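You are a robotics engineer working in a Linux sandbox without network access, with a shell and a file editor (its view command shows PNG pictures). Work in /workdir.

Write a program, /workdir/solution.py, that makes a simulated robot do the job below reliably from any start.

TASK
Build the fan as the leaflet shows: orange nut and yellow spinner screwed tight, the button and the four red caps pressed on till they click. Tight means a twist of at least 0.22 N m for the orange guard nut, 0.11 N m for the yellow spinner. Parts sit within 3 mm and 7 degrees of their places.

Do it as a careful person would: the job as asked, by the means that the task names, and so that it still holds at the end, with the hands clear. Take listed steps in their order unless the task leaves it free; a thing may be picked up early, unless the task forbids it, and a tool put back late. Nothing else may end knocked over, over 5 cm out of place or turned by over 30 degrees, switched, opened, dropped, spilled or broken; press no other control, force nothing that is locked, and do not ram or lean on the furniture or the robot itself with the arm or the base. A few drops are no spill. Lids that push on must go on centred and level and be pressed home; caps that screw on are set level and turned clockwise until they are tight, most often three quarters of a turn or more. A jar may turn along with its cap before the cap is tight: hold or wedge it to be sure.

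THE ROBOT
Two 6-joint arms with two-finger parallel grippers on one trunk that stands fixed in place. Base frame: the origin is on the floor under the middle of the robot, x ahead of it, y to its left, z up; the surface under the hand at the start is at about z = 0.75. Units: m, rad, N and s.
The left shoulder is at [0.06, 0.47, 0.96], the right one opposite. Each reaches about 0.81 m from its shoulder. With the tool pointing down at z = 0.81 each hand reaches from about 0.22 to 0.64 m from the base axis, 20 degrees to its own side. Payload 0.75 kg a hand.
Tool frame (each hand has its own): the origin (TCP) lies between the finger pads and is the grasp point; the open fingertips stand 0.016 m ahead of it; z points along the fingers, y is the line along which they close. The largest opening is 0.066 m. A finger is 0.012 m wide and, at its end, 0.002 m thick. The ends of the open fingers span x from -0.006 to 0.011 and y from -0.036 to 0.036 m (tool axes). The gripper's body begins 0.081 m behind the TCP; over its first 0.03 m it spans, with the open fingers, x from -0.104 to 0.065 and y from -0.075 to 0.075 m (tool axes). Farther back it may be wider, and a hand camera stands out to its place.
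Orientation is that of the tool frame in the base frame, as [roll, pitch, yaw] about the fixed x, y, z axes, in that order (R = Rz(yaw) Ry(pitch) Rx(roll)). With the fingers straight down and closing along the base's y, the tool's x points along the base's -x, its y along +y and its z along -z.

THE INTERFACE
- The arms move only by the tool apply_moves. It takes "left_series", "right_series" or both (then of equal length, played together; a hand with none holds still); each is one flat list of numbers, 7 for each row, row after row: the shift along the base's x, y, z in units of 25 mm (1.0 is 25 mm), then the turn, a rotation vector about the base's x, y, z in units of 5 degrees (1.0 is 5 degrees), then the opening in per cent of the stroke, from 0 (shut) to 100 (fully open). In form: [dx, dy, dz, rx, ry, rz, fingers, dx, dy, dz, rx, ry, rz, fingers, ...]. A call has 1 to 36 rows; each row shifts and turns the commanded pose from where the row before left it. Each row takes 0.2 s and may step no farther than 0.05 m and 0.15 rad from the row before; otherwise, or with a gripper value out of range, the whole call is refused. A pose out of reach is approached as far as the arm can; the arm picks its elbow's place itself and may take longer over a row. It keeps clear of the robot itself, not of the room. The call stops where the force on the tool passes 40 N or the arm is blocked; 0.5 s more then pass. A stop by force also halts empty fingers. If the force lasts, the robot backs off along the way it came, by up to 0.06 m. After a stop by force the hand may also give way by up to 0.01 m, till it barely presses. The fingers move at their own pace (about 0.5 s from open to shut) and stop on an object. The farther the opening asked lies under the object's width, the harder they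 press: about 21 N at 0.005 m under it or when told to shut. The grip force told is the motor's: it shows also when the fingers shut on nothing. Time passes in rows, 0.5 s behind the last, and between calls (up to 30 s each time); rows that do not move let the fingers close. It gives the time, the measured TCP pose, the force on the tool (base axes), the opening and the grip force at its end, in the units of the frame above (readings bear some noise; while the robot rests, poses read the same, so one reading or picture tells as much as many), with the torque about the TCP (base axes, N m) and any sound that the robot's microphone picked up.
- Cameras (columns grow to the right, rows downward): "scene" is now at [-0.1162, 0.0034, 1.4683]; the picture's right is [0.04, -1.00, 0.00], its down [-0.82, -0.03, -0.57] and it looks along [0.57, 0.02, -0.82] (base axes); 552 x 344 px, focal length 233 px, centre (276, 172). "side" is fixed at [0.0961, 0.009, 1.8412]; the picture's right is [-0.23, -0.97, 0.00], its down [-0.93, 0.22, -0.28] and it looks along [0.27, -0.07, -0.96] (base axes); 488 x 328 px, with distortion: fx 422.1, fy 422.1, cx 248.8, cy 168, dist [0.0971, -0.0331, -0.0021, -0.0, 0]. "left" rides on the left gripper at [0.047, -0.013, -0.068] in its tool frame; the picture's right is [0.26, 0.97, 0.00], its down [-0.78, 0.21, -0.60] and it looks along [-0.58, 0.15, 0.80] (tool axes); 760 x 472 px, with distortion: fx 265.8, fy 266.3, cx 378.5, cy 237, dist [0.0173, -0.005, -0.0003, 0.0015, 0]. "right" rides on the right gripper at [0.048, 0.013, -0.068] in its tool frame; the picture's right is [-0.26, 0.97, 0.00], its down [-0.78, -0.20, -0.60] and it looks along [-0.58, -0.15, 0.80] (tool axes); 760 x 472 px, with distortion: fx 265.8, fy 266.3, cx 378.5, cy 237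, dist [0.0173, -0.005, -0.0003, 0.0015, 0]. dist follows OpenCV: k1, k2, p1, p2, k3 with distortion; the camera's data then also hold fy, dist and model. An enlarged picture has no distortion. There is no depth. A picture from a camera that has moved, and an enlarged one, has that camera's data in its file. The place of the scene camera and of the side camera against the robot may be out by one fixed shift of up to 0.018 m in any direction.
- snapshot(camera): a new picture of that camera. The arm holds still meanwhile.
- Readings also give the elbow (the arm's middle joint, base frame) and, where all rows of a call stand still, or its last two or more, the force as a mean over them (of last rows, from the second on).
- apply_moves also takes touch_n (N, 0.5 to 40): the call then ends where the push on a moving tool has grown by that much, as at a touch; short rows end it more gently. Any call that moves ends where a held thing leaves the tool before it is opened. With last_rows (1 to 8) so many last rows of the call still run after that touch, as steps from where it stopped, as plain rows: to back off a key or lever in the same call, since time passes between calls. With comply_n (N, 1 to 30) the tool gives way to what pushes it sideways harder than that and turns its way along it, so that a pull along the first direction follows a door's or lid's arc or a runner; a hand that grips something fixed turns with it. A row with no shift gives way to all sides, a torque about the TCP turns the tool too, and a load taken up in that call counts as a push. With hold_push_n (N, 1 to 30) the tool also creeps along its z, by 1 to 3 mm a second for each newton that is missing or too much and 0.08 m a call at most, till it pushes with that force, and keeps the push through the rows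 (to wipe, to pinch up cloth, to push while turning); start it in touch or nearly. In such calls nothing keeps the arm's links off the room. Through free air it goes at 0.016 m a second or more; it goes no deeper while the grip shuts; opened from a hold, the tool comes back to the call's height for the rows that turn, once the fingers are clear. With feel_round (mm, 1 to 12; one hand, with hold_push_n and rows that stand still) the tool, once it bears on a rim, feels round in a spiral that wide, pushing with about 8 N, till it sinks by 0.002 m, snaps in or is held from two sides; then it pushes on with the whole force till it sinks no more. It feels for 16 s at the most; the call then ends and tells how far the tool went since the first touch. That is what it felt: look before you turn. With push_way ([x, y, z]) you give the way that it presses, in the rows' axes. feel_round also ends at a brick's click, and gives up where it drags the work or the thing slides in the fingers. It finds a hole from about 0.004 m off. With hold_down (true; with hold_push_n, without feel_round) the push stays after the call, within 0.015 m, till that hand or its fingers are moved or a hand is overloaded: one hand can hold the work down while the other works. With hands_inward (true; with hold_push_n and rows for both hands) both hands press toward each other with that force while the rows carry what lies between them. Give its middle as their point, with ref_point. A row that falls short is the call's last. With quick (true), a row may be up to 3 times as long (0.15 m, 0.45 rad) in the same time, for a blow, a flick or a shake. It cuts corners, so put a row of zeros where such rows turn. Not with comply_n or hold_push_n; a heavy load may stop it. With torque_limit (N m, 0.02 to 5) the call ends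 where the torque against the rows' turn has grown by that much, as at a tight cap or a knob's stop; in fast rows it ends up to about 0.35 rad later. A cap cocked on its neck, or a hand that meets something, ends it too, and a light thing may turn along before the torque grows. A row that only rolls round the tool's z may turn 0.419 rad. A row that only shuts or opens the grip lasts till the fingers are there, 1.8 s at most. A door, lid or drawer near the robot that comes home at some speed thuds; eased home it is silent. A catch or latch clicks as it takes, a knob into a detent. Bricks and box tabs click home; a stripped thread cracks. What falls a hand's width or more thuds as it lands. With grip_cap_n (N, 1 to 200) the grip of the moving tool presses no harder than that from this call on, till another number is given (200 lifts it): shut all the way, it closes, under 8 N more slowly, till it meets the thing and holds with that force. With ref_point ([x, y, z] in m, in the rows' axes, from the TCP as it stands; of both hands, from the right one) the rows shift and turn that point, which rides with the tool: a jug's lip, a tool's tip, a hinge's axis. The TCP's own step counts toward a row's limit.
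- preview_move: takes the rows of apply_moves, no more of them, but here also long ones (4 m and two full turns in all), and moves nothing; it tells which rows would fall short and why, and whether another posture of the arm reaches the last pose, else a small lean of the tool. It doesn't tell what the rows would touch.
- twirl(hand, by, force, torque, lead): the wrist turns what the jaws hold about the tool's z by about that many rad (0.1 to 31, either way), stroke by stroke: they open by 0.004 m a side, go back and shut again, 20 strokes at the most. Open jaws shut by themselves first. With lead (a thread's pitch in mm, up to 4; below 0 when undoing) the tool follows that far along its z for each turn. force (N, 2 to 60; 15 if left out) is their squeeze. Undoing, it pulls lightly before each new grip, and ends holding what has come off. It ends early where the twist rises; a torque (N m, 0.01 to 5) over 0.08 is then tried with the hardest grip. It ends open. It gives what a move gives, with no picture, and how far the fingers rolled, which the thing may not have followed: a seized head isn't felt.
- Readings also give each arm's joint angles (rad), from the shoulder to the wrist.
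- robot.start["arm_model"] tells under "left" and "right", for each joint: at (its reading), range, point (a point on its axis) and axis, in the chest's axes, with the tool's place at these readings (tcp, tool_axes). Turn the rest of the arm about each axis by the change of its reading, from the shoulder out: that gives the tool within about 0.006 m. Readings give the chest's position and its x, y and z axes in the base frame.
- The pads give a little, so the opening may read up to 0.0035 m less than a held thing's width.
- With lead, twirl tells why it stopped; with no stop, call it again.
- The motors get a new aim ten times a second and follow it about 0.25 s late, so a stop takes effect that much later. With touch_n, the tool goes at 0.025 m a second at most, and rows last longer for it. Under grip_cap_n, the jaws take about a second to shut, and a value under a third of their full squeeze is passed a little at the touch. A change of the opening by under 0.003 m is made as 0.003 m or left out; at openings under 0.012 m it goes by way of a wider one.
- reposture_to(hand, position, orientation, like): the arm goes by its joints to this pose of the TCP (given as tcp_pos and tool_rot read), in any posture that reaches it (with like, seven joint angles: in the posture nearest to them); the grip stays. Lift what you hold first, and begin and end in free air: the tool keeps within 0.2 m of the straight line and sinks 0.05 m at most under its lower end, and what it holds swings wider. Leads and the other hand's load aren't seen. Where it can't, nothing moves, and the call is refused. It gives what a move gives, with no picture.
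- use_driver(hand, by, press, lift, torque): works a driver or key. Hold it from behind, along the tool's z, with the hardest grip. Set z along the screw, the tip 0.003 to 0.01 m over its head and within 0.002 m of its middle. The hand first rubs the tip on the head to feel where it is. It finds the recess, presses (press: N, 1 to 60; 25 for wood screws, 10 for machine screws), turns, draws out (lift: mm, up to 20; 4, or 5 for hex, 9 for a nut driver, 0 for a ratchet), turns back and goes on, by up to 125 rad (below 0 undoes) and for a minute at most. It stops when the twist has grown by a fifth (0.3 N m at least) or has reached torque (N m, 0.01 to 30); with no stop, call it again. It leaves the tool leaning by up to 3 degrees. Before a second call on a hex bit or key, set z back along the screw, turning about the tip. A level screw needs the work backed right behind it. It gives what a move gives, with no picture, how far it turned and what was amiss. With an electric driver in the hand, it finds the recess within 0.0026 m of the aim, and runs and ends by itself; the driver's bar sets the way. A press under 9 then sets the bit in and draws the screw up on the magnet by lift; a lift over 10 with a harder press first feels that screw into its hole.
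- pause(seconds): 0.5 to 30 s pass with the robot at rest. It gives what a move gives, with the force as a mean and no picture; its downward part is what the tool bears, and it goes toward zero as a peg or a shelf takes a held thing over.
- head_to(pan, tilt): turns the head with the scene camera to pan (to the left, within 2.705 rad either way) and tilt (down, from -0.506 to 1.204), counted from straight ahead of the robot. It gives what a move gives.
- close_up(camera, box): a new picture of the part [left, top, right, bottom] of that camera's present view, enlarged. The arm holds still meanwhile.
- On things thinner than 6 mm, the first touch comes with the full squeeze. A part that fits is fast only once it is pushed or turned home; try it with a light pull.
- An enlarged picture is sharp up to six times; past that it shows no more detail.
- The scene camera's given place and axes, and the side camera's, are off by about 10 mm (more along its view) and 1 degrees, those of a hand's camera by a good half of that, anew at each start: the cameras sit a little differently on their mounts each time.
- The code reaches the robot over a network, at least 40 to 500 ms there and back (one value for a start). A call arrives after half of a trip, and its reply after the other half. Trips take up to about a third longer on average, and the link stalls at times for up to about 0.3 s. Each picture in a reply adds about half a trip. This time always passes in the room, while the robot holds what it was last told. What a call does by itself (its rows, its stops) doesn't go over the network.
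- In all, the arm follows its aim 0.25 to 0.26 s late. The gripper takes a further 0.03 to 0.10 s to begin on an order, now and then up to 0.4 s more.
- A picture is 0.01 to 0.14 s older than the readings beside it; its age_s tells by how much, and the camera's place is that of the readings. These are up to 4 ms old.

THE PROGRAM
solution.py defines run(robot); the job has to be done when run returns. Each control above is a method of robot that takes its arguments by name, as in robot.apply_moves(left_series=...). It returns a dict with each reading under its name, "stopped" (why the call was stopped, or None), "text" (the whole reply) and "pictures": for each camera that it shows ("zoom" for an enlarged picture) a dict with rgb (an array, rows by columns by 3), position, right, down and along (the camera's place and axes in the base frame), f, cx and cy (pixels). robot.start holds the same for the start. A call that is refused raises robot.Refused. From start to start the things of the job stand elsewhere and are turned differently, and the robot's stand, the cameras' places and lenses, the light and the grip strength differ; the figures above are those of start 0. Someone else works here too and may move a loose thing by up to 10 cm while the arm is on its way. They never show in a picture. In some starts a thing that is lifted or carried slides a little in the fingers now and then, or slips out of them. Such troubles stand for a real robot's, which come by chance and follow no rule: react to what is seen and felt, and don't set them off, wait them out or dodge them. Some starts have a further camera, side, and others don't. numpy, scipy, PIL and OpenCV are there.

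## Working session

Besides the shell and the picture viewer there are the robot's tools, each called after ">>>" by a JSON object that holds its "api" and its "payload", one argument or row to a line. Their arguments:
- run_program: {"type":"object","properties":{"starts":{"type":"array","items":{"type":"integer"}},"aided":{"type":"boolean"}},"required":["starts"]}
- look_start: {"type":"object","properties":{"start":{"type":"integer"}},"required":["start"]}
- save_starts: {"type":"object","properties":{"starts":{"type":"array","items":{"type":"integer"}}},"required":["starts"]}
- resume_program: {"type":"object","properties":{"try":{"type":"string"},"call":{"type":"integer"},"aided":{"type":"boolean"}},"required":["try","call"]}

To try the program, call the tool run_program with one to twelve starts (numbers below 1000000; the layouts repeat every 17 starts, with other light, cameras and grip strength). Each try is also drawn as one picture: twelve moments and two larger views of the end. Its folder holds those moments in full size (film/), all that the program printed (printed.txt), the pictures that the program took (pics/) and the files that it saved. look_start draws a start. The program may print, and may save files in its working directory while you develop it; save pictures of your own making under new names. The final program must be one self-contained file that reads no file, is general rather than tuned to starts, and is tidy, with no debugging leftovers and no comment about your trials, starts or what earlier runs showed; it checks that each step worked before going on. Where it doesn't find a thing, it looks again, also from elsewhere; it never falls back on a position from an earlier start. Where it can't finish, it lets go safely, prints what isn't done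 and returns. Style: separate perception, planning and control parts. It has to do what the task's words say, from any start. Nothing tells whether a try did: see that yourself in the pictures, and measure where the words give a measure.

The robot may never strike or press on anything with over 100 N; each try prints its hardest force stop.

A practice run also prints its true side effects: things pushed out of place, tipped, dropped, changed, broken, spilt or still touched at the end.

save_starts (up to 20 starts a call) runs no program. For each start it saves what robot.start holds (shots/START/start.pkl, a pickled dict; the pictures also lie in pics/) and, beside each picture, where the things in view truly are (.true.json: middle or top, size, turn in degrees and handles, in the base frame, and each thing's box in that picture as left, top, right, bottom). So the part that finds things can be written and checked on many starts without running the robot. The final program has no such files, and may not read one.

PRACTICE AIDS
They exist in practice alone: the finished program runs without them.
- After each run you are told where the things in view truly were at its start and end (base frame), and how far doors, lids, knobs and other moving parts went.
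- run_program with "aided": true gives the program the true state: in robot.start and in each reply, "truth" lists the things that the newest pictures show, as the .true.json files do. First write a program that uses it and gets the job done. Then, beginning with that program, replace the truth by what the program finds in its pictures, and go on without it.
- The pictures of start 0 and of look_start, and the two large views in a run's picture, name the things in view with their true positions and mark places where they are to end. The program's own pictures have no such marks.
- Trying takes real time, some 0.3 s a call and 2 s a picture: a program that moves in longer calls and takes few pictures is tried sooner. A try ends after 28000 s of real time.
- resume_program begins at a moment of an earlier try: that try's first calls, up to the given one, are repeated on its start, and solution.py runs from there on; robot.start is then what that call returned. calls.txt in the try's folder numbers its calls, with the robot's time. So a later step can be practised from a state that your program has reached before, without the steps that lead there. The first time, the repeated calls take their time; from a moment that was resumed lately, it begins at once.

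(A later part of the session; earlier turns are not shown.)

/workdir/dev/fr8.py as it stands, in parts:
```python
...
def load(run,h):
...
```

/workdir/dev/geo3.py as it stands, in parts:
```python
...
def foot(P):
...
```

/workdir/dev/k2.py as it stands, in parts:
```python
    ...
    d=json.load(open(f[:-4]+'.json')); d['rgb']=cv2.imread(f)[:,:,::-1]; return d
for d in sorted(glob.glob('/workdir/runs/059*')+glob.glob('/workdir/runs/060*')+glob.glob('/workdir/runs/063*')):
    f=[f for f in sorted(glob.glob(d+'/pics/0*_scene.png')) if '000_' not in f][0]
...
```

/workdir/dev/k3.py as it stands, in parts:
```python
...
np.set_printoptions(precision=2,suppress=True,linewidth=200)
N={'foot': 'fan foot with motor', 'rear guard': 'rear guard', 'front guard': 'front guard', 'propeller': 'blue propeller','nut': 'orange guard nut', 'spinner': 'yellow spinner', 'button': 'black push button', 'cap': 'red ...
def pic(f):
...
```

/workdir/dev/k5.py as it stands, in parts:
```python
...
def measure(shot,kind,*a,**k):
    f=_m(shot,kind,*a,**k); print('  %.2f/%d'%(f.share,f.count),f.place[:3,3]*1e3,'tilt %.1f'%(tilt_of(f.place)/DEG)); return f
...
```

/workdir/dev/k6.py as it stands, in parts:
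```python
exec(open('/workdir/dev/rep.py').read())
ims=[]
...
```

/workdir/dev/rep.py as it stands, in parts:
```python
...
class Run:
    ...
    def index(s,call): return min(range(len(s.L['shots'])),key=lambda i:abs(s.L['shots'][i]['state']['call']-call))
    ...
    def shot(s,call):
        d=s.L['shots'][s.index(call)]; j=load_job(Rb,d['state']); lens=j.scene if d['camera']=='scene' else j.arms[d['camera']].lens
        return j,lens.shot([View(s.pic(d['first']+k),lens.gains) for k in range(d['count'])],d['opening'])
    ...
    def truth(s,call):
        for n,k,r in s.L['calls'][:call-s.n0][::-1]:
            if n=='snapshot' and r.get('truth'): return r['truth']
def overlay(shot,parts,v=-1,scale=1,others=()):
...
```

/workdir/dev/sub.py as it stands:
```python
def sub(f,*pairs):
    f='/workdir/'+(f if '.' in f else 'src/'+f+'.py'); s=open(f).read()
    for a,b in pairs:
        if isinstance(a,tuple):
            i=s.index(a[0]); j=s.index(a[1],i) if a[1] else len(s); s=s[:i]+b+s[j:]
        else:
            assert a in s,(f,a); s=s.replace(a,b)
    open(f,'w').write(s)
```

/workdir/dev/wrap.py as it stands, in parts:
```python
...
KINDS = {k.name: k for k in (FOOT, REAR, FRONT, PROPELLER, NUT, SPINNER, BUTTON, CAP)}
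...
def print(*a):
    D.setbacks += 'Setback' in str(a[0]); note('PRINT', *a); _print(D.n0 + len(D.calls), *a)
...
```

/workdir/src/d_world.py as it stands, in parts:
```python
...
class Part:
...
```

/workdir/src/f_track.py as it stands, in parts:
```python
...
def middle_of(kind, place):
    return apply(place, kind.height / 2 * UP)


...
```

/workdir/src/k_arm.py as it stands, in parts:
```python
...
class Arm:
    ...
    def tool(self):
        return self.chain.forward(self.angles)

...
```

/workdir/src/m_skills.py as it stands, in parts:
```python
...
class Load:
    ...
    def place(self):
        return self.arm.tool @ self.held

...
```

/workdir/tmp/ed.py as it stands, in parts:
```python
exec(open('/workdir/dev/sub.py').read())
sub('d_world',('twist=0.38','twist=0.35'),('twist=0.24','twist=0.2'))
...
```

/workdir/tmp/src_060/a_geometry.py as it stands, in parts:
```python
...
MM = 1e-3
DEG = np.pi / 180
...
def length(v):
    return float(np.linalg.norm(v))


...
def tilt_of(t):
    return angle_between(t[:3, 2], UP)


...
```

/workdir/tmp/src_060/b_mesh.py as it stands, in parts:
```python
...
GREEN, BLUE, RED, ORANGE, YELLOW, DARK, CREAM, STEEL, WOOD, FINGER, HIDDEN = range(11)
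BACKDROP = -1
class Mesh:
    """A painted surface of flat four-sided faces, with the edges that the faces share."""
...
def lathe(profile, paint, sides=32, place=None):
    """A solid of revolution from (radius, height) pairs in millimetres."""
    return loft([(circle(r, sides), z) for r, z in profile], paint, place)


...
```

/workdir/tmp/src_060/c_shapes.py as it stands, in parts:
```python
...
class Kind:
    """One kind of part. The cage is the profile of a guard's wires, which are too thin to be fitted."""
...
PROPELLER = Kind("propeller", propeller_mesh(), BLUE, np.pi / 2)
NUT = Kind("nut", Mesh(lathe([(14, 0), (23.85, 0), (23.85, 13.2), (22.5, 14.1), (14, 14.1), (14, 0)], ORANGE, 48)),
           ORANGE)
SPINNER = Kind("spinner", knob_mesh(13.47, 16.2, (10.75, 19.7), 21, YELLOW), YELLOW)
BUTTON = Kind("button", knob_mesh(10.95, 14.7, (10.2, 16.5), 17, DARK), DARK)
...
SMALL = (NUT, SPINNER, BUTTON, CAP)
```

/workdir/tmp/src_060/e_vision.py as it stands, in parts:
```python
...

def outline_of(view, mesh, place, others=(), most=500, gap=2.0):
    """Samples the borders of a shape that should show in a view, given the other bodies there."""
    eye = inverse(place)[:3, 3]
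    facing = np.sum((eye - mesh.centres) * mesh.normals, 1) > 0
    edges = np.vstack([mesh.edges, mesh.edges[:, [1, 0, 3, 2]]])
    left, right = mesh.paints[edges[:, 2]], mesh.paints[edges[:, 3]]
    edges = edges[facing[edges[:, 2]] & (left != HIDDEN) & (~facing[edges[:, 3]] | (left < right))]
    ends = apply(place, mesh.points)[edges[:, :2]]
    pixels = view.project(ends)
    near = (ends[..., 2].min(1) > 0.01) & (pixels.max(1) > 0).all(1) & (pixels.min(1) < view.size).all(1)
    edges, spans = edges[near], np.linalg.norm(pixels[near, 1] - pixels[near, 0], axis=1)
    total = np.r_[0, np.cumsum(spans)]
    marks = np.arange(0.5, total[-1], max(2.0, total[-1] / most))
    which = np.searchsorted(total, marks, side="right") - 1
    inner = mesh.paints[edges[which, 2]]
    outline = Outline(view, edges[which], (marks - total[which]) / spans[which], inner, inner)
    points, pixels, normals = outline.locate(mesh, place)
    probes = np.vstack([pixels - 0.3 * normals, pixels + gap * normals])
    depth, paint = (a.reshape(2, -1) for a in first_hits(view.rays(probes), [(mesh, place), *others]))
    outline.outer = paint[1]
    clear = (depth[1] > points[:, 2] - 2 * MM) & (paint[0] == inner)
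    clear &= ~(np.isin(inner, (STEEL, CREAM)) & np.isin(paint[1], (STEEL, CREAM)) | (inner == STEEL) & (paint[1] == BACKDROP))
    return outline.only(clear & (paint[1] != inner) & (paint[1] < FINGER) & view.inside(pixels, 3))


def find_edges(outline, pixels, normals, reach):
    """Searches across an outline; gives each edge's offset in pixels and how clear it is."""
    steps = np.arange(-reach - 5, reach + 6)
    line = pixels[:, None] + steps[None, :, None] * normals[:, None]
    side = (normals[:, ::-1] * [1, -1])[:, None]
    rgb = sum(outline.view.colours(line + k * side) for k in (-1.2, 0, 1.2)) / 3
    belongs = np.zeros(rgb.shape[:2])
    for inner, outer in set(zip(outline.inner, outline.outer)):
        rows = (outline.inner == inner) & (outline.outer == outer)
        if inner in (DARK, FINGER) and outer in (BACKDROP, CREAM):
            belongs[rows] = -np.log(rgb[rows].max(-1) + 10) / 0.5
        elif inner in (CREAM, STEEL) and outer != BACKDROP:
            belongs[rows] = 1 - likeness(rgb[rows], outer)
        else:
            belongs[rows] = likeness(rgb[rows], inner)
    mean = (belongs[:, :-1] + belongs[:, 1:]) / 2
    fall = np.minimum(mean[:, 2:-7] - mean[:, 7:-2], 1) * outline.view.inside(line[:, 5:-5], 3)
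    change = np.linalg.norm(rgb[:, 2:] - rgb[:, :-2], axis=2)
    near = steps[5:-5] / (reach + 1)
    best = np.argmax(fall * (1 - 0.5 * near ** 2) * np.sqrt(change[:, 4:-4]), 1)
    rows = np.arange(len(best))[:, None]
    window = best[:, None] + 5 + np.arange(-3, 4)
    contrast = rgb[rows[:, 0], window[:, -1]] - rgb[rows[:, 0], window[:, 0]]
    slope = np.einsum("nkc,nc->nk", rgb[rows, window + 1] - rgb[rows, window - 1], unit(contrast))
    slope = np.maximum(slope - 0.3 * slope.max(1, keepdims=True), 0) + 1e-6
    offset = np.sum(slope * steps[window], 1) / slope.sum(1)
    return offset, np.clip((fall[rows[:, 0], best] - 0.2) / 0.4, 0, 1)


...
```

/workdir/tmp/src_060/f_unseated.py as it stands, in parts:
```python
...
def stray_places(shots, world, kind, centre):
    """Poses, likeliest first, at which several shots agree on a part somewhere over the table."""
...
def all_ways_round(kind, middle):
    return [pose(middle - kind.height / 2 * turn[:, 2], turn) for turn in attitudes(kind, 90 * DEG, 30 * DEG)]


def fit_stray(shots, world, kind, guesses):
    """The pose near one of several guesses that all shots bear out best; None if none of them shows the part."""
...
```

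View /workdir/tmp/m.png

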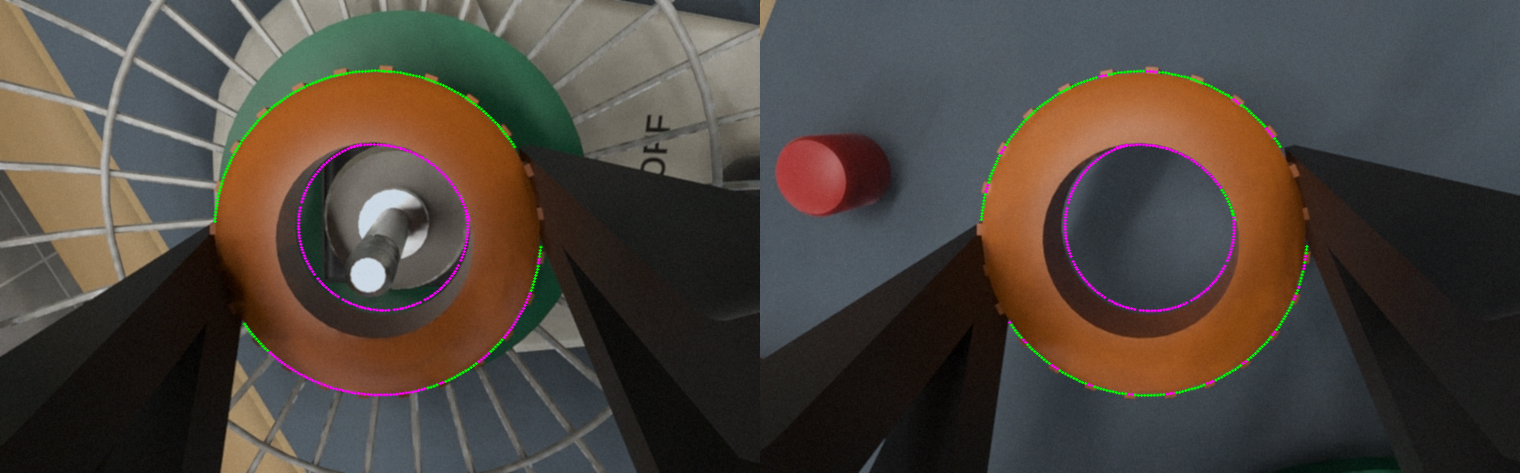

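```bash
cd /workdir; sed -n 1,30p src/b_mesh.py; cat > dev/k7.py <<'E'
exec(open('/workdir/dev/rep.py').read())
import inspect
np.set_printoptions(precision=2,suppress=True,linewidth=200)
prof=[(14, 0), (23.85, 0), (23.85, 13.2), (22.5, 14.1), (14, 14.1), (14, 0)]
src=open('/workdir/src/e_vision.py').read()
exec(src[src.index('def outline_of'):src.index('def find_edges')].replace('(left != HIDDEN)','(left != HIDDEN) & (left != BACKDROP)'))
V={'old':NUT,'back':Kind('nut',Mesh(lathe(prof,[ORANGE]*4+[BACKDROP],48)),ORANGE),'hid':Kind('nut',Mesh(lathe(prof,[ORANGE]*4+[HIDDEN],48)),ORANGE)}
rows={}
for d in sorted(glob.glob('/workdir/runs/060*')+glob.glob('/workdir/runs/063*'))[int(sys.argv[1])::2]:
    r=Run(os.path.basename(d))
    for s in r.L['shots']:
        st=s['state']
        if st['load'] and st['load']['kind']=='nut' and s['count']>1:
            c=st['call']; j,shot=r.shot(c); T=[t for t in r.truth(c) if t['name']=='orange guard nut']
            if not T: continue
            for k,kind in V.items():
                fit=measure(shot,kind,shot.tool@j.load.held,j.world.parts,np.array([3, 0.4, 3]) * MM, np.array([1, 5, 2]) * DEG,4*MM,shot.tool[:3,:3])
                rows.setdefault(k,[]).append((fit.share,abs(tilt_of(fit.place)/DEG-T[0]['tilt']),(middle_of(NUT,fit.place)-T[0]['centre'])[2]*1e3))
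for k,v in rows.items():
    v=np.array(v); print(k,len(v),'share',np.percentile(v[:,0],[0,10,50]),'tilt err',np.percentile(v[:,1],[50,90,100]),'z',v[:,2].mean().round(2),v[:,2].std().round(2))
E
(python dev/k7.py 0 > tmp/a.txt & python dev/k7.py 1 > tmp/b.txt; wait); cat tmp/a.txt tmp/b.txt
```

```text
# ======================================================================================
# Part shapes
# ======================================================================================

GREEN, BLUE, RED, ORANGE, YELLOW, DARK, CREAM, STEEL, WOOD, FINGER, HIDDEN = range(11)
BACKDROP = -1


class Mesh:
    """A painted surface of flat four-sided faces, with the edges that the faces share."""

    def __init__(self, *lofts):
        self.lofts = lofts
        points, faces, paints, edges = [], [], [], []
        for rings, paint in lofts:
            first_point, first_face = sum(map(len, points)), sum(map(len, faces))
            bands, sides = len(rings) - 1, rings.shape[1]
            p = first_point + np.arange((bands + 1) * sides).reshape(bands + 1, sides)
            f = first_face + np.arange(bands * sides).reshape(bands, sides)
            p_next, f_before = np.roll(p, -1, 1), np.roll(f, 1, 1)
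            points.append(rings.reshape(-1, 3))
            faces.append(np.stack([p[:-1], p_next[:-1], p_next[1:], p[1:]], -1).reshape(-1, 4))
            paints.append(np.repeat(np.broadcast_to(paint, bands), sides))
            edges.append(np.stack([p[:-1], p[1:], f_before, f], -1).reshape(-1, 4))
            edges.append(np.stack([p[1:-1], p_next[1:-1], f[1:], f[:-1]], -1).reshape(-1, 4))
            if np.allclose(rings[0], rings[-1]):
                edges.append(np.stack([p[0], p_next[0], f[0], f[-1]], -1))
        self.points, self.faces = np.vstack(points), np.vstack(faces)
        self.paints, edges = np.concatenate(paints), np.vstack(edges)
        # An edge is (start, end, the face on its left seen from outside, the face on its right).
old 59 share [0.41 0.59 0.75] tilt err [ 0.59  1.96 15.29] z -0.9 1.34
back 59 share [0.58 0.67 0.85] tilt err [0.46 2.15 5.17] z -1.34 0.99
hid 59 share [0.71 0.74 0.82] tilt err [0.45 2.03 5.3 ] z -1.35 1.01
old 64 share [0.39 0.55 0.7 ] tilt err [ 0.42  1.63 12.74] z -1.24 1.1
back 64 share [0.57 0.64 0.82] tilt err [0.44 1.69 5.64] z -1.69 1.07
hid 64 share [0.57 0.67 0.82] tilt err [0.42 1.59 5.74] z -1.68 0.98
```

```bash
cd /workdir; python - <<'E'
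exec(open('/workdir/dev/sub.py').read())
sub('c_shapes',(('NUT = Kind(','SPINNER = Kind'),'''NUT = Kind("nut", Mesh(lathe([(14, 0), (23.85, 0), (23.85, 13.2), (22.5, 14.1), (14, 14.1), (14, 0)],
                             [ORANGE] * 4 + [HIDDEN], 48)), ORANGE)
'''))
E
grep -l stray_places dev/*.py; cat $(grep -l stray_places dev/*.py | head -1); for r in 058_start4 058_start7 054_start2; do echo $r; grep PRINT runs/$r/trace.txt | cut -c1-120 | head -8; done; cat src/h_room.py
```

```text
058_start4
 466 PRINT Setback: the spinner is not on its seat.
 474 PRINT Setback: the spinner is not where it was.
 482 PRINT Setback: the spinner is not where it was.
 490 PRINT Setback: the spinner is not where it was.
058_start7
 328 PRINT Setback: the rear guard is not on its seat.
 561 PRINT Setback: the spinner is not on its seat.
 595 PRINT Setback: the spinner is nowhere to be seen.
 629 PRINT Setback: the spinner is nowhere to be seen.
054_start2
 511 PRINT Setback: the left arm stopped: stopped in row 34 (left hand): the held thing left the tool; the commanded pos
 546 PRINT Setback: the propeller is nowhere to be seen.
 580 PRINT Setback: the propeller is nowhere to be seen.

# ======================================================================================
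# Planning: room for the hand, and routes
# ======================================================================================

AMPLE = 25 * MM             # more room than this is of no further use
GRAZE = 1 * MM              # how far the shapes' margins allow a thing to reach into the hand
FOREARM_RADIUS = 45 * MM
# A finger's sections from the palm to the tip: z, least and greatest x, and thickness.
FINGER_SECTIONS = np.array([(-81, -24, 26, 52), (-38, -21, 24, 46), (-24, -16, 16.4, 19.7), (16, -3, 9.5, 2.5)]) * MM
# The low and high corners of the camera and of the gripper's body, with y folded to its size.
HAND_BOXES = np.array([[(26, 0, -90), (72, 38, -52)], [(-104, 0, -200), (65, 75, -81)]]) * MM
HAND_CLOUD = np.vstack([cloud_of(finger_mesh(50 * MM), spacing=10 * MM)] + [
    np.stack(np.meshgrid(*np.linspace([low[0], -high[1], low[2]], high, 8).T), -1).reshape(-1, 3)
    for low, high in HAND_BOXES])


def surroundings(board):
    """Points on what stands around the board: the leaflet and the tub behind it, the furniture beside the table."""
    rise, y = np.meshgrid(np.arange(0, 0.28, 0.02), np.arange(-0.6, 0.6, 0.02))
    behind = np.stack([BOARD_HALF[0] + 0.03 + 0.5 * rise, y, rise], -1).reshape(-1, 3)
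    rise, x = np.meshgrid(np.arange(0, 0.13, 0.02), np.arange(-0.1, 0.3, 0.02))
    beside = np.stack([x, np.full_like(x, BOARD_HALF[1] + 0.18), rise], -1).reshape(-1, 3)
    return apply(board, np.vstack([behind, beside, beside * [1, -1, 1]]))


class Obstacles:
    """Everything that a hand has to keep clear of."""

    def __init__(self, world, walls=True):
        self.world = world
        self.tree = cKDTree(np.vstack([world.cloud()] + [surroundings(world.board)] * walls))
        self.high = self.tree.data[self.tree.data[:, 2] > BOARD_TOP + 0.07][::3]

    def hand_room(self, tool, opening, cloud=None):
        """The least distance from the hand to a thing; negative if that reaches into the hand."""
        to_tool = inverse(tool)
        x, y, z = to_tool[:3, :3] @ (self.tree.data if cloud is None else cloud).T + to_tool[:3, 3:]
        depth, back, front, thickness = FINGER_SECTIONS.T
        y = np.abs(y)
        by_body = (z < HAND_BOXES[0, 1, 2] + AMPLE) & (y < 0.1) & (np.abs(x) < 0.13)
        by_fingers = (z < depth[-1] + AMPLE) & (y < 0.11) & (np.abs(x) < 0.05)
        body = np.array([x[by_body], y[by_body], z[by_body]])
        x, y, z = x[by_fingers], y[by_fingers] - opening / 2, z[by_fingers]
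        fingers = [np.maximum(np.interp(z, depth, back) - x, x - np.interp(z, depth, front)),
                   np.maximum(-y, y - np.interp(z, depth, thickness)), z - depth[-1]]
        outside = np.hstack([fingers] + [np.maximum(low - body, body - high) for low, high in HAND_BOXES[..., None]])
        return float(np.sqrt((np.maximum(outside, 0) ** 2).sum(0).min(initial=AMPLE ** 2)) or outside.max(0).min())

    def floor_room(self, tool, opening):
        """How high the fingertips, or with a margin the rest of the hand, are above the board or the table."""
        depth, back, front, _ = FINGER_SECTIONS[-1]
        tips = [(x, y, depth) for x in (back, front) for y in (-opening / 2, opening / 2)]
        corners = [(x, y, high[2]) for low, high in HAND_BOXES for x in (low[0], high[0]) for y in (-high[1], high[1])]
        points = apply(tool, tips + corners)
        return float((points[:, 2] - self.world.floor(points) - np.repeat([0, 5 * MM], [4, 8])).min())

    def forearm_room(self, chain, tool):
        elbow, wrist = chain.joints(chain.solve(tool))
        points, bone = self.high - elbow, wrist - elbow
        aside = points - np.outer(np.clip(points @ bone / (bone @ bone), 0, 1), bone)
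        return float(np.linalg.norm(aside, axis=1).min(initial=np.inf) - FOREARM_RADIUS)

    def room(self, chain, tool, opening, load=None):
        """The least room for an arm and for a load, given as points in the tool frame."""
        rooms = [max(self.hand_room(tool, opening), 0), self.floor_room(tool, opening), self.forearm_room(chain, tool),
                 deck_room(tool) + 5 * MM]
        if load is not None:
            points = apply(tool, load)
            rooms += [self.tree.query(points, distance_upper_bound=AMPLE)[0].min(), points[:, 2].min() - BOARD_TOP]
        return min(rooms)

    def crowding(self, tool, opening, chain=None):
        """A cost for a hand that works at a pose; high where it may graze a thing, infinite where it does not fit."""
        if self.floor_room(tool, opening) < 0.5 * MM or chain and self.forearm_room(chain, tool) < 10 * MM:
            return np.inf
        room = self.hand_room(tool, opening)
        if room > -GRAZE and tool[2, 3] < BOARD_TOP + 0.07:     # the way down may lead past something that overhangs
            above = min(self.hand_room(lifted(tool, height), opening, self.high) for height in (0.035, 0.07, 0.11))
            room = min(room, above / 2 - 3 * MM)
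        return 3 * shortfall(room, 7 * MM) ** 2 + 8 * shortfall(room + GRAZE, 2.5 * MM) if room > -GRAZE else np.inf


def rows_for(chain, start, end, speed):
    """How many rows a move between joint angles needs at a speed, 1 being the briskest."""
    step, turn = difference(chain.forward(end), chain.forward(start)), np.abs(end - start)
    return int(np.ceil(max(length(step[:3]) / 0.03, turn[:3].max() / 0.06, turn[3:].max() / 0.1,
                           length(step[3:]) / 0.11, 1e-3) / speed))


def line(chain, start, target, speed):
    """Joint angles along a straight line from joint angles to a pose."""
    tool = chain.forward(start)
    step, count = difference(target, tool), rows_for(chain, start, chain.solve(target), speed)
    return [chain.solve(nudged(tool, step * k / count)) for k in range(1, count + 1)]


def arc(chain, start, target, speed):
    """Joint angles that change evenly from joint angles to those of a pose, gently at both ends."""
    end = chain.solve(target)
    count = rows_for(chain, start, end, speed) + 1
    while True:
        shares = np.interp(np.arange(count + 1), [0, 1, max(count - 1, 1), count], [0, 0.5, count - 1.4, count - 0.9])
        path = start + np.outer(shares / shares[-1], end - start)
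        poses = [chain.forward(q) for q in path]
        steps = np.array([difference(a, b) for a, b in zip(poses, poses[1:])])
        if np.linalg.norm(steps[:, 3:], axis=1).max() < 0.125 and np.linalg.norm(steps[:, :3], axis=1).max() < 0.036:
            return list(path[1:])
        count += 2


def plan_route(chain, start, target, obstacles, opening, load=None, speed=1.0):
    """Joint angles from joint angles to a pose, over whatever is in the way; None if there is no way."""
    ends = [chain.forward(start), target]
    end_rooms = [obstacles.room(chain, end, opening, load) - 2 * MM for end in ends]

    def clear(angles, margin):
        tool = chain.forward(angles)
        near_ends = [room + 20 * (margin - 6 * MM) * length(tool[:3, 3] - end[:3, 3]) for room, end in zip(end_rooms, ends)]
        return obstacles.room(chain, tool, opening, load) >= min(margin, *near_ends)

    heights = np.arange(min(end[2, 3] for end in ends), 1.16, 0.025)
    for margin, height in itertools.product((20 * MM, 12 * MM, 6 * MM), heights):
        first, last = (chain.drawn_in(lifted(end, height - end[2, 3])) if end[2, 3] < height else None for end in ends)
        path = [start]
        if first is not None:
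            path += line(chain, start, first, 0.7 * speed)
            path += path[-1:]
        path += arc(chain, path[-1], target if last is None else last, speed)
        if last is not None:
            path += path[-1:] + line(chain, path[-1], target, 0.7 * speed)
        if all(clear(b, margin) and clear((a + b) / 2, margin) for a, b in zip(path, path[1:])):
            return path[1:]
    return None
```

```bash
cd /workdir; cat > dev/k8.py <<'E'
exec(open('/workdir/dev/rep.py').read())
np.set_printoptions(precision=1,suppress=True,linewidth=200)
N={'rear guard': 'rear guard', 'front guard': 'front guard', 'propeller': 'blue propeller','nut': 'orange guard nut', 'spinner': 'yellow spinner', 'button': 'black push button', 'cap': 'red guard cap'}
name,a,b,kn=sys.argv[1:5]; kind=KINDS[kn]; r=Run(name)
cs=[s['state']['call'] for s in r.L['shots'] if int(a)<=s['state']['call']<=int(b)]
js=[r.shot(c) for c in cs]; shots=[s for j,s in js]; w=js[-1][0].world
T=[t for c in cs for t in r.truth(c) if t['name']==N[kn]][-1]; print(len(shots),'true',np.array(T['centre'])*1e3,T.get('tilt'),'fan',w.foot.place[:3,3]*1e3)
t=time.time(); places=stray_places(shots,w,kind,w.foot.place[:3,3]); print(time.time()-t)
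for p in places[:5]: print(middle_of(kind,p)*1e3,tilt_of(p)/DEG)
if places:
    guesses=all_ways_round(kind,middle_of(kind,places[0])) if kind in SMALL else places[:8]
    t=time.time(); p=fit_stray(shots,w,kind,guesses); print(time.time()-t, p is not None and (middle_of(kind,p)*1e3,tilt_of(p)/DEG))
    if p is None: p=places[0]
    order=sorted(shots[1:],key=lambda s:length(s.camera[:3,3]-p[:3,3]))[:4]
    ims=[overlay(s,[Part(kind,p)],0,1.0,w.parts) for s in order]
    cv2.imwrite('/workdir/tmp/m_%s.png'%kn,np.vstack([np.hstack(ims[:2]),np.hstack(ims[2:])]))
E
(python dev/k8.py 058_start7 562 595 spinner > tmp/a.txt 2>&1 & python dev/k8.py 054_start2 512 546 propeller > tmp/b.txt 2>&1; wait); tail -12 tmp/a.txt tmp/b.txt
```

```text
tail: option used in invalid context -- 1
```

```bash
cd /workdir; cat tmp/a.txt tmp/b.txt | cut -c1-200
```

```text
13 true [370. -66. 869.] 87 fan [409.6 -67.9 757.6]
4.718086004257202
[ 664.6 -642.9  875.5] 0.0
[374.6 -72.9 870.5] 0.0
[ 654.6 -597.9  885.5] 0.0
4.880171537399292 False
13 true [437.  11. 909.] 5 fan [405.2 -60.4 757. ]
4.357872486114502
[437.7  11.  908.7] 12.0
[430.2   9.6 909. ] 0.0
[437.7   6.  903.7] 12.0
[432.7   8.1 908.7] 12.0
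[435.2   9.6 904. ] 0.0
12.139609098434448 (array([433.1,   9.7, 909.3]), 4.824669894376082)
```

```bash
cd /workdir; cat src/j_station.py
```

```text
# ======================================================================================
# Planning: where to build the fan
# ======================================================================================

EDGE_MARGIN = 68 * MM       # how far inside the board's edge the shaft has to stay
SCREW_LOOK = 25 * MM        # how high over its grip the hand looks at a part that it is going to screw on


def screwing_pose(chain, step, foot_place, wrist=0.0):
    """The tool right over a part on the shaft, its fingertips clear of what the part comes down on."""
    point = apply(foot_place, step.home[:3, 3] + (6 * MM + FINGER_SECTIONS[-1, 0]) * UP)
    return pose(point, facing(heading(point - chain.shoulder) - wrist)) @ pose([-1 * MM, 0, 0])


def screwing_cost(chain, step, foot_place):
    tool = screwing_pose(chain, step, foot_place)
    return float(chain.strain(tool) + chain.strain(lifted(tool, SCREW_LOOK)))


def waypoints(start, end, count):
    return [nudged(start, difference(end, start) * share) for share in np.linspace(0, 1, count)]


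def stands_at(world, station):
    motion = difference(station, world.foot.place)
    return length(motion[:3]) < 12 * MM and length(motion[3:]) < 6 * DEG


def lane_to(world, station):
    """Points that the foot's sole sweeps on its way to a station."""
    sole = FOOT.cloud[FOOT.cloud[:, 2] < 6 * MM][::8]
    return np.vstack([apply(place, sole) for place in waypoints(world.foot.place, station, 6)])


def in_the_way(world, station):
    if stands_at(world, station):
        return []
    lane = cKDTree(lane_to(world, station)[:, :2])
    return [part for part in world.loose if lane.query(part.place[:2, 3])[0] < part.kind.radius + 15 * MM]


def station_cost(chains, world, station, picks):
    """An estimate of what it costs to do the steps that are left with the foot at a station."""
    steps = world.steps_left
    cost = sum(min(screwing_cost(chain, step, station) for chain in chains.values()) for step in steps if step.twist)
    blocking, unused = in_the_way(world, station) if np.isfinite(cost) else [], list(world.loose)
    for step in steps:
        if not np.isfinite(cost):
            break
        seats, options = {side: seat_costs_by_way(chain, step, station) for side, chain in chains.items()}, {}
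        for part in (part for part in unused if part.kind is step.kind):
            fetcher = min(chains, key=lambda side: length(part.place[:3, 3] - chains[side].shoulder))
            relays = [seats[side].min() + RELAY_COST * (1 + 2 * (side != fetcher) + (part.kind not in SMALL))
                      for side in chains]
            overhung = length((part.place - station)[:2, 3]) < 0.14 + part.kind.radius / 2 and step not in STEPS[:2]
            direct = [] if overhung or part in blocking else [(picks[side, part] + seats[side]).min() for side in chains]
            options[part] = min(relays + direct)
        if options:
            part = min(options, key=options.get)
            cost += options[part]
            unused.remove(part)
    motion = difference(station, world.foot.place)
    return cost + RELAY_COST * (not stands_at(world, station)) + 6 * length(motion[:3]) + 2 * length(motion[3:])


def likely_stations(chains, world):
    """Places for the foot that promise well, with the estimates of their costs; its present place comes first."""
    obstacles = Obstacles(World(world.board, Part(FOOT, lifted(world.foot.place, -1.0)), world.loose))
    picks = {(side, part): pick_costs(chain, part.kind, part.place @ holds_of(part.kind)[1], obstacles).min(1)
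             for side, chain in chains.items() for part in world.loose}
    here, reach = world.foot.place, BOARD_HALF - EDGE_MARGIN
    grid = np.stack(np.meshgrid(np.linspace(-1, 1, 13), np.linspace(-1, 1, 45), [0]), -1).reshape(-1, 3)
    points = [point for point in apply(world.board, grid * np.r_[reach, 0]) if length(point - here[:3, 3]) < 0.3]
    stations = [pose(point, rot_z(heading(here[:3, 0]) + turn * 18 * DEG)) for point in points for turn in range(-2, 3)]
    costs = [station_cost(chains, world, station, picks) for station in stations]
    likely = [(station_cost(chains, world, here, picks), here)]
    for index in np.argsort(costs):
        if all(length(difference(stations[index], other) * [1, 1, 1, 0, 0, 0.05]) > 35 * MM for _, other in likely[1:]):
            likely.append((costs[index], stations[index]))
    return [(cost, station) for cost, station in likely[:9] if np.isfinite(cost)]


def handle_of(world):
    """The part by which the fan can be drawn along, if there is one."""
    last = world.fan[-1]
    return world.foot if last.kind in (FOOT, BUTTON, REAR) else last if last.kind in (NUT, SPINNER) else None


def plan_drag(chains, world, station):
    """How to draw the fan to a station, or else as far towards it as one hold allows."""
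    handle = handle_of(world)
    kind, (tilts, holds) = handle.kind, holds_of(handle.kind)
    obstacles, here = Obstacles(world), world.foot.place
    tools = handle.place @ holds
    starts = {side: pick_costs(chain, kind, tools[:, :, None], obstacles)[..., 0] + tilt_cost(tilts)[:, None]
              for side, chain in chains.items()}
    for share in (1.0, 0.7, 0.5, 0.3):
        motion, plans = nudged(here, difference(station, here) * share) @ inverse(here), []
        for side, chain in chains.items():
            costs = starts[side] + chain.strain(lifted(motion @ tools, 25 * MM)) + chain.strain(lifted(tools, 25 * MM))
            costs[np.abs(chain.solve(motion @ tools) - chain.solve(tools)).max(-1) > 2] = np.inf
            best = np.unravel_index(np.argmin(costs), costs.shape)
            plans.append(Transfer(costs[best], side, handle, holds[best], motion @ handle.place))
        if cheapest(plans).part:
            return cheapest(plans)
    return NO_TRANSFER


def plan_clearing(chains, world, station):
    """A relay for a part that is in the foot's way or hard to fit from where it is; none when nothing is left."""
    blocking, lane = in_the_way(world, station), [lane_to(world, station)]
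    for part in sorted(world.loose, key=lambda part: part.kind.radius):
        cost = np.inf if part in blocking else Prospect(chains, world, part, station).cost(part.place)
        if cost > RELAY_COST:
            plan = (plan_relay if np.isfinite(cost) else plan_fetching)(chains, world, part, station, lane)
            if plan.cost + 1 < cost:
                return plan
    return NO_TRANSFER


def plan_next(chains, world, station):
    """The next transfer of the job. Parts are laid out before the rear guard goes on and before the fan is moved."""
    step, there = world.steps_left[0], stands_at(world, station)
    parts = [part for part in world.loose if part.kind is step.kind]
    fitting = plan_fitting(chains, world, parts, step)
    if step.kind is BUTTON and fitting.cost < 2.5:
        return fitting
    if step.kind is REAR or not there:
        plan = plan_clearing(chains, world, station)
        if plan.part:
            return plan
    if not there:
        return NO_TRANSFER if in_the_way(world, station) else plan_drag(chains, world, station)
    if fitting.cost < 2 * RELAY_COST:
        return fitting
    relay = cheapest(plan_fetching(chains, world, part, station) for part in parts)
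    return relay if relay.cost + RELAY_COST < fitting.cost else fitting


def rehearse(chains, world, station, limit):
    """Plans the rest of the job on a copy of the world. Gives its cost, in which steps left undone weigh heavily."""
    world, cost = world.copy(), 0.0
    while world.steps_left and cost < limit:
        plan = plan_next(chains, world, station)
        if not plan.part:
            break
        if plan.step:
            plan.part.place = world.seat(plan.step)
            world.fit(plan.part, plan.step)
        elif plan.part in world.fan:
            world.move_fan(plan.spot @ inverse(plan.part.place))
        else:
            plan.part.place = settled(plan.part.kind, plan.spot)
        cost += plan.cost if plan.step else RELAY_COST + plan.cost / 2
    return cost + 100 * len(world.steps_left)


def plan_station(chains, world):
    """Where the foot should stand for the rest of the job, which may be where it is."""
    best, least = world.foot.place, np.inf
    for estimate, station in likely_stations(chains, world) if handle_of(world) else []:
        if estimate + 4 < least:
            cost = rehearse(chains, world, station, min(least, 100))
            if cost < least:
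                best, least = station, cost
    return best
```

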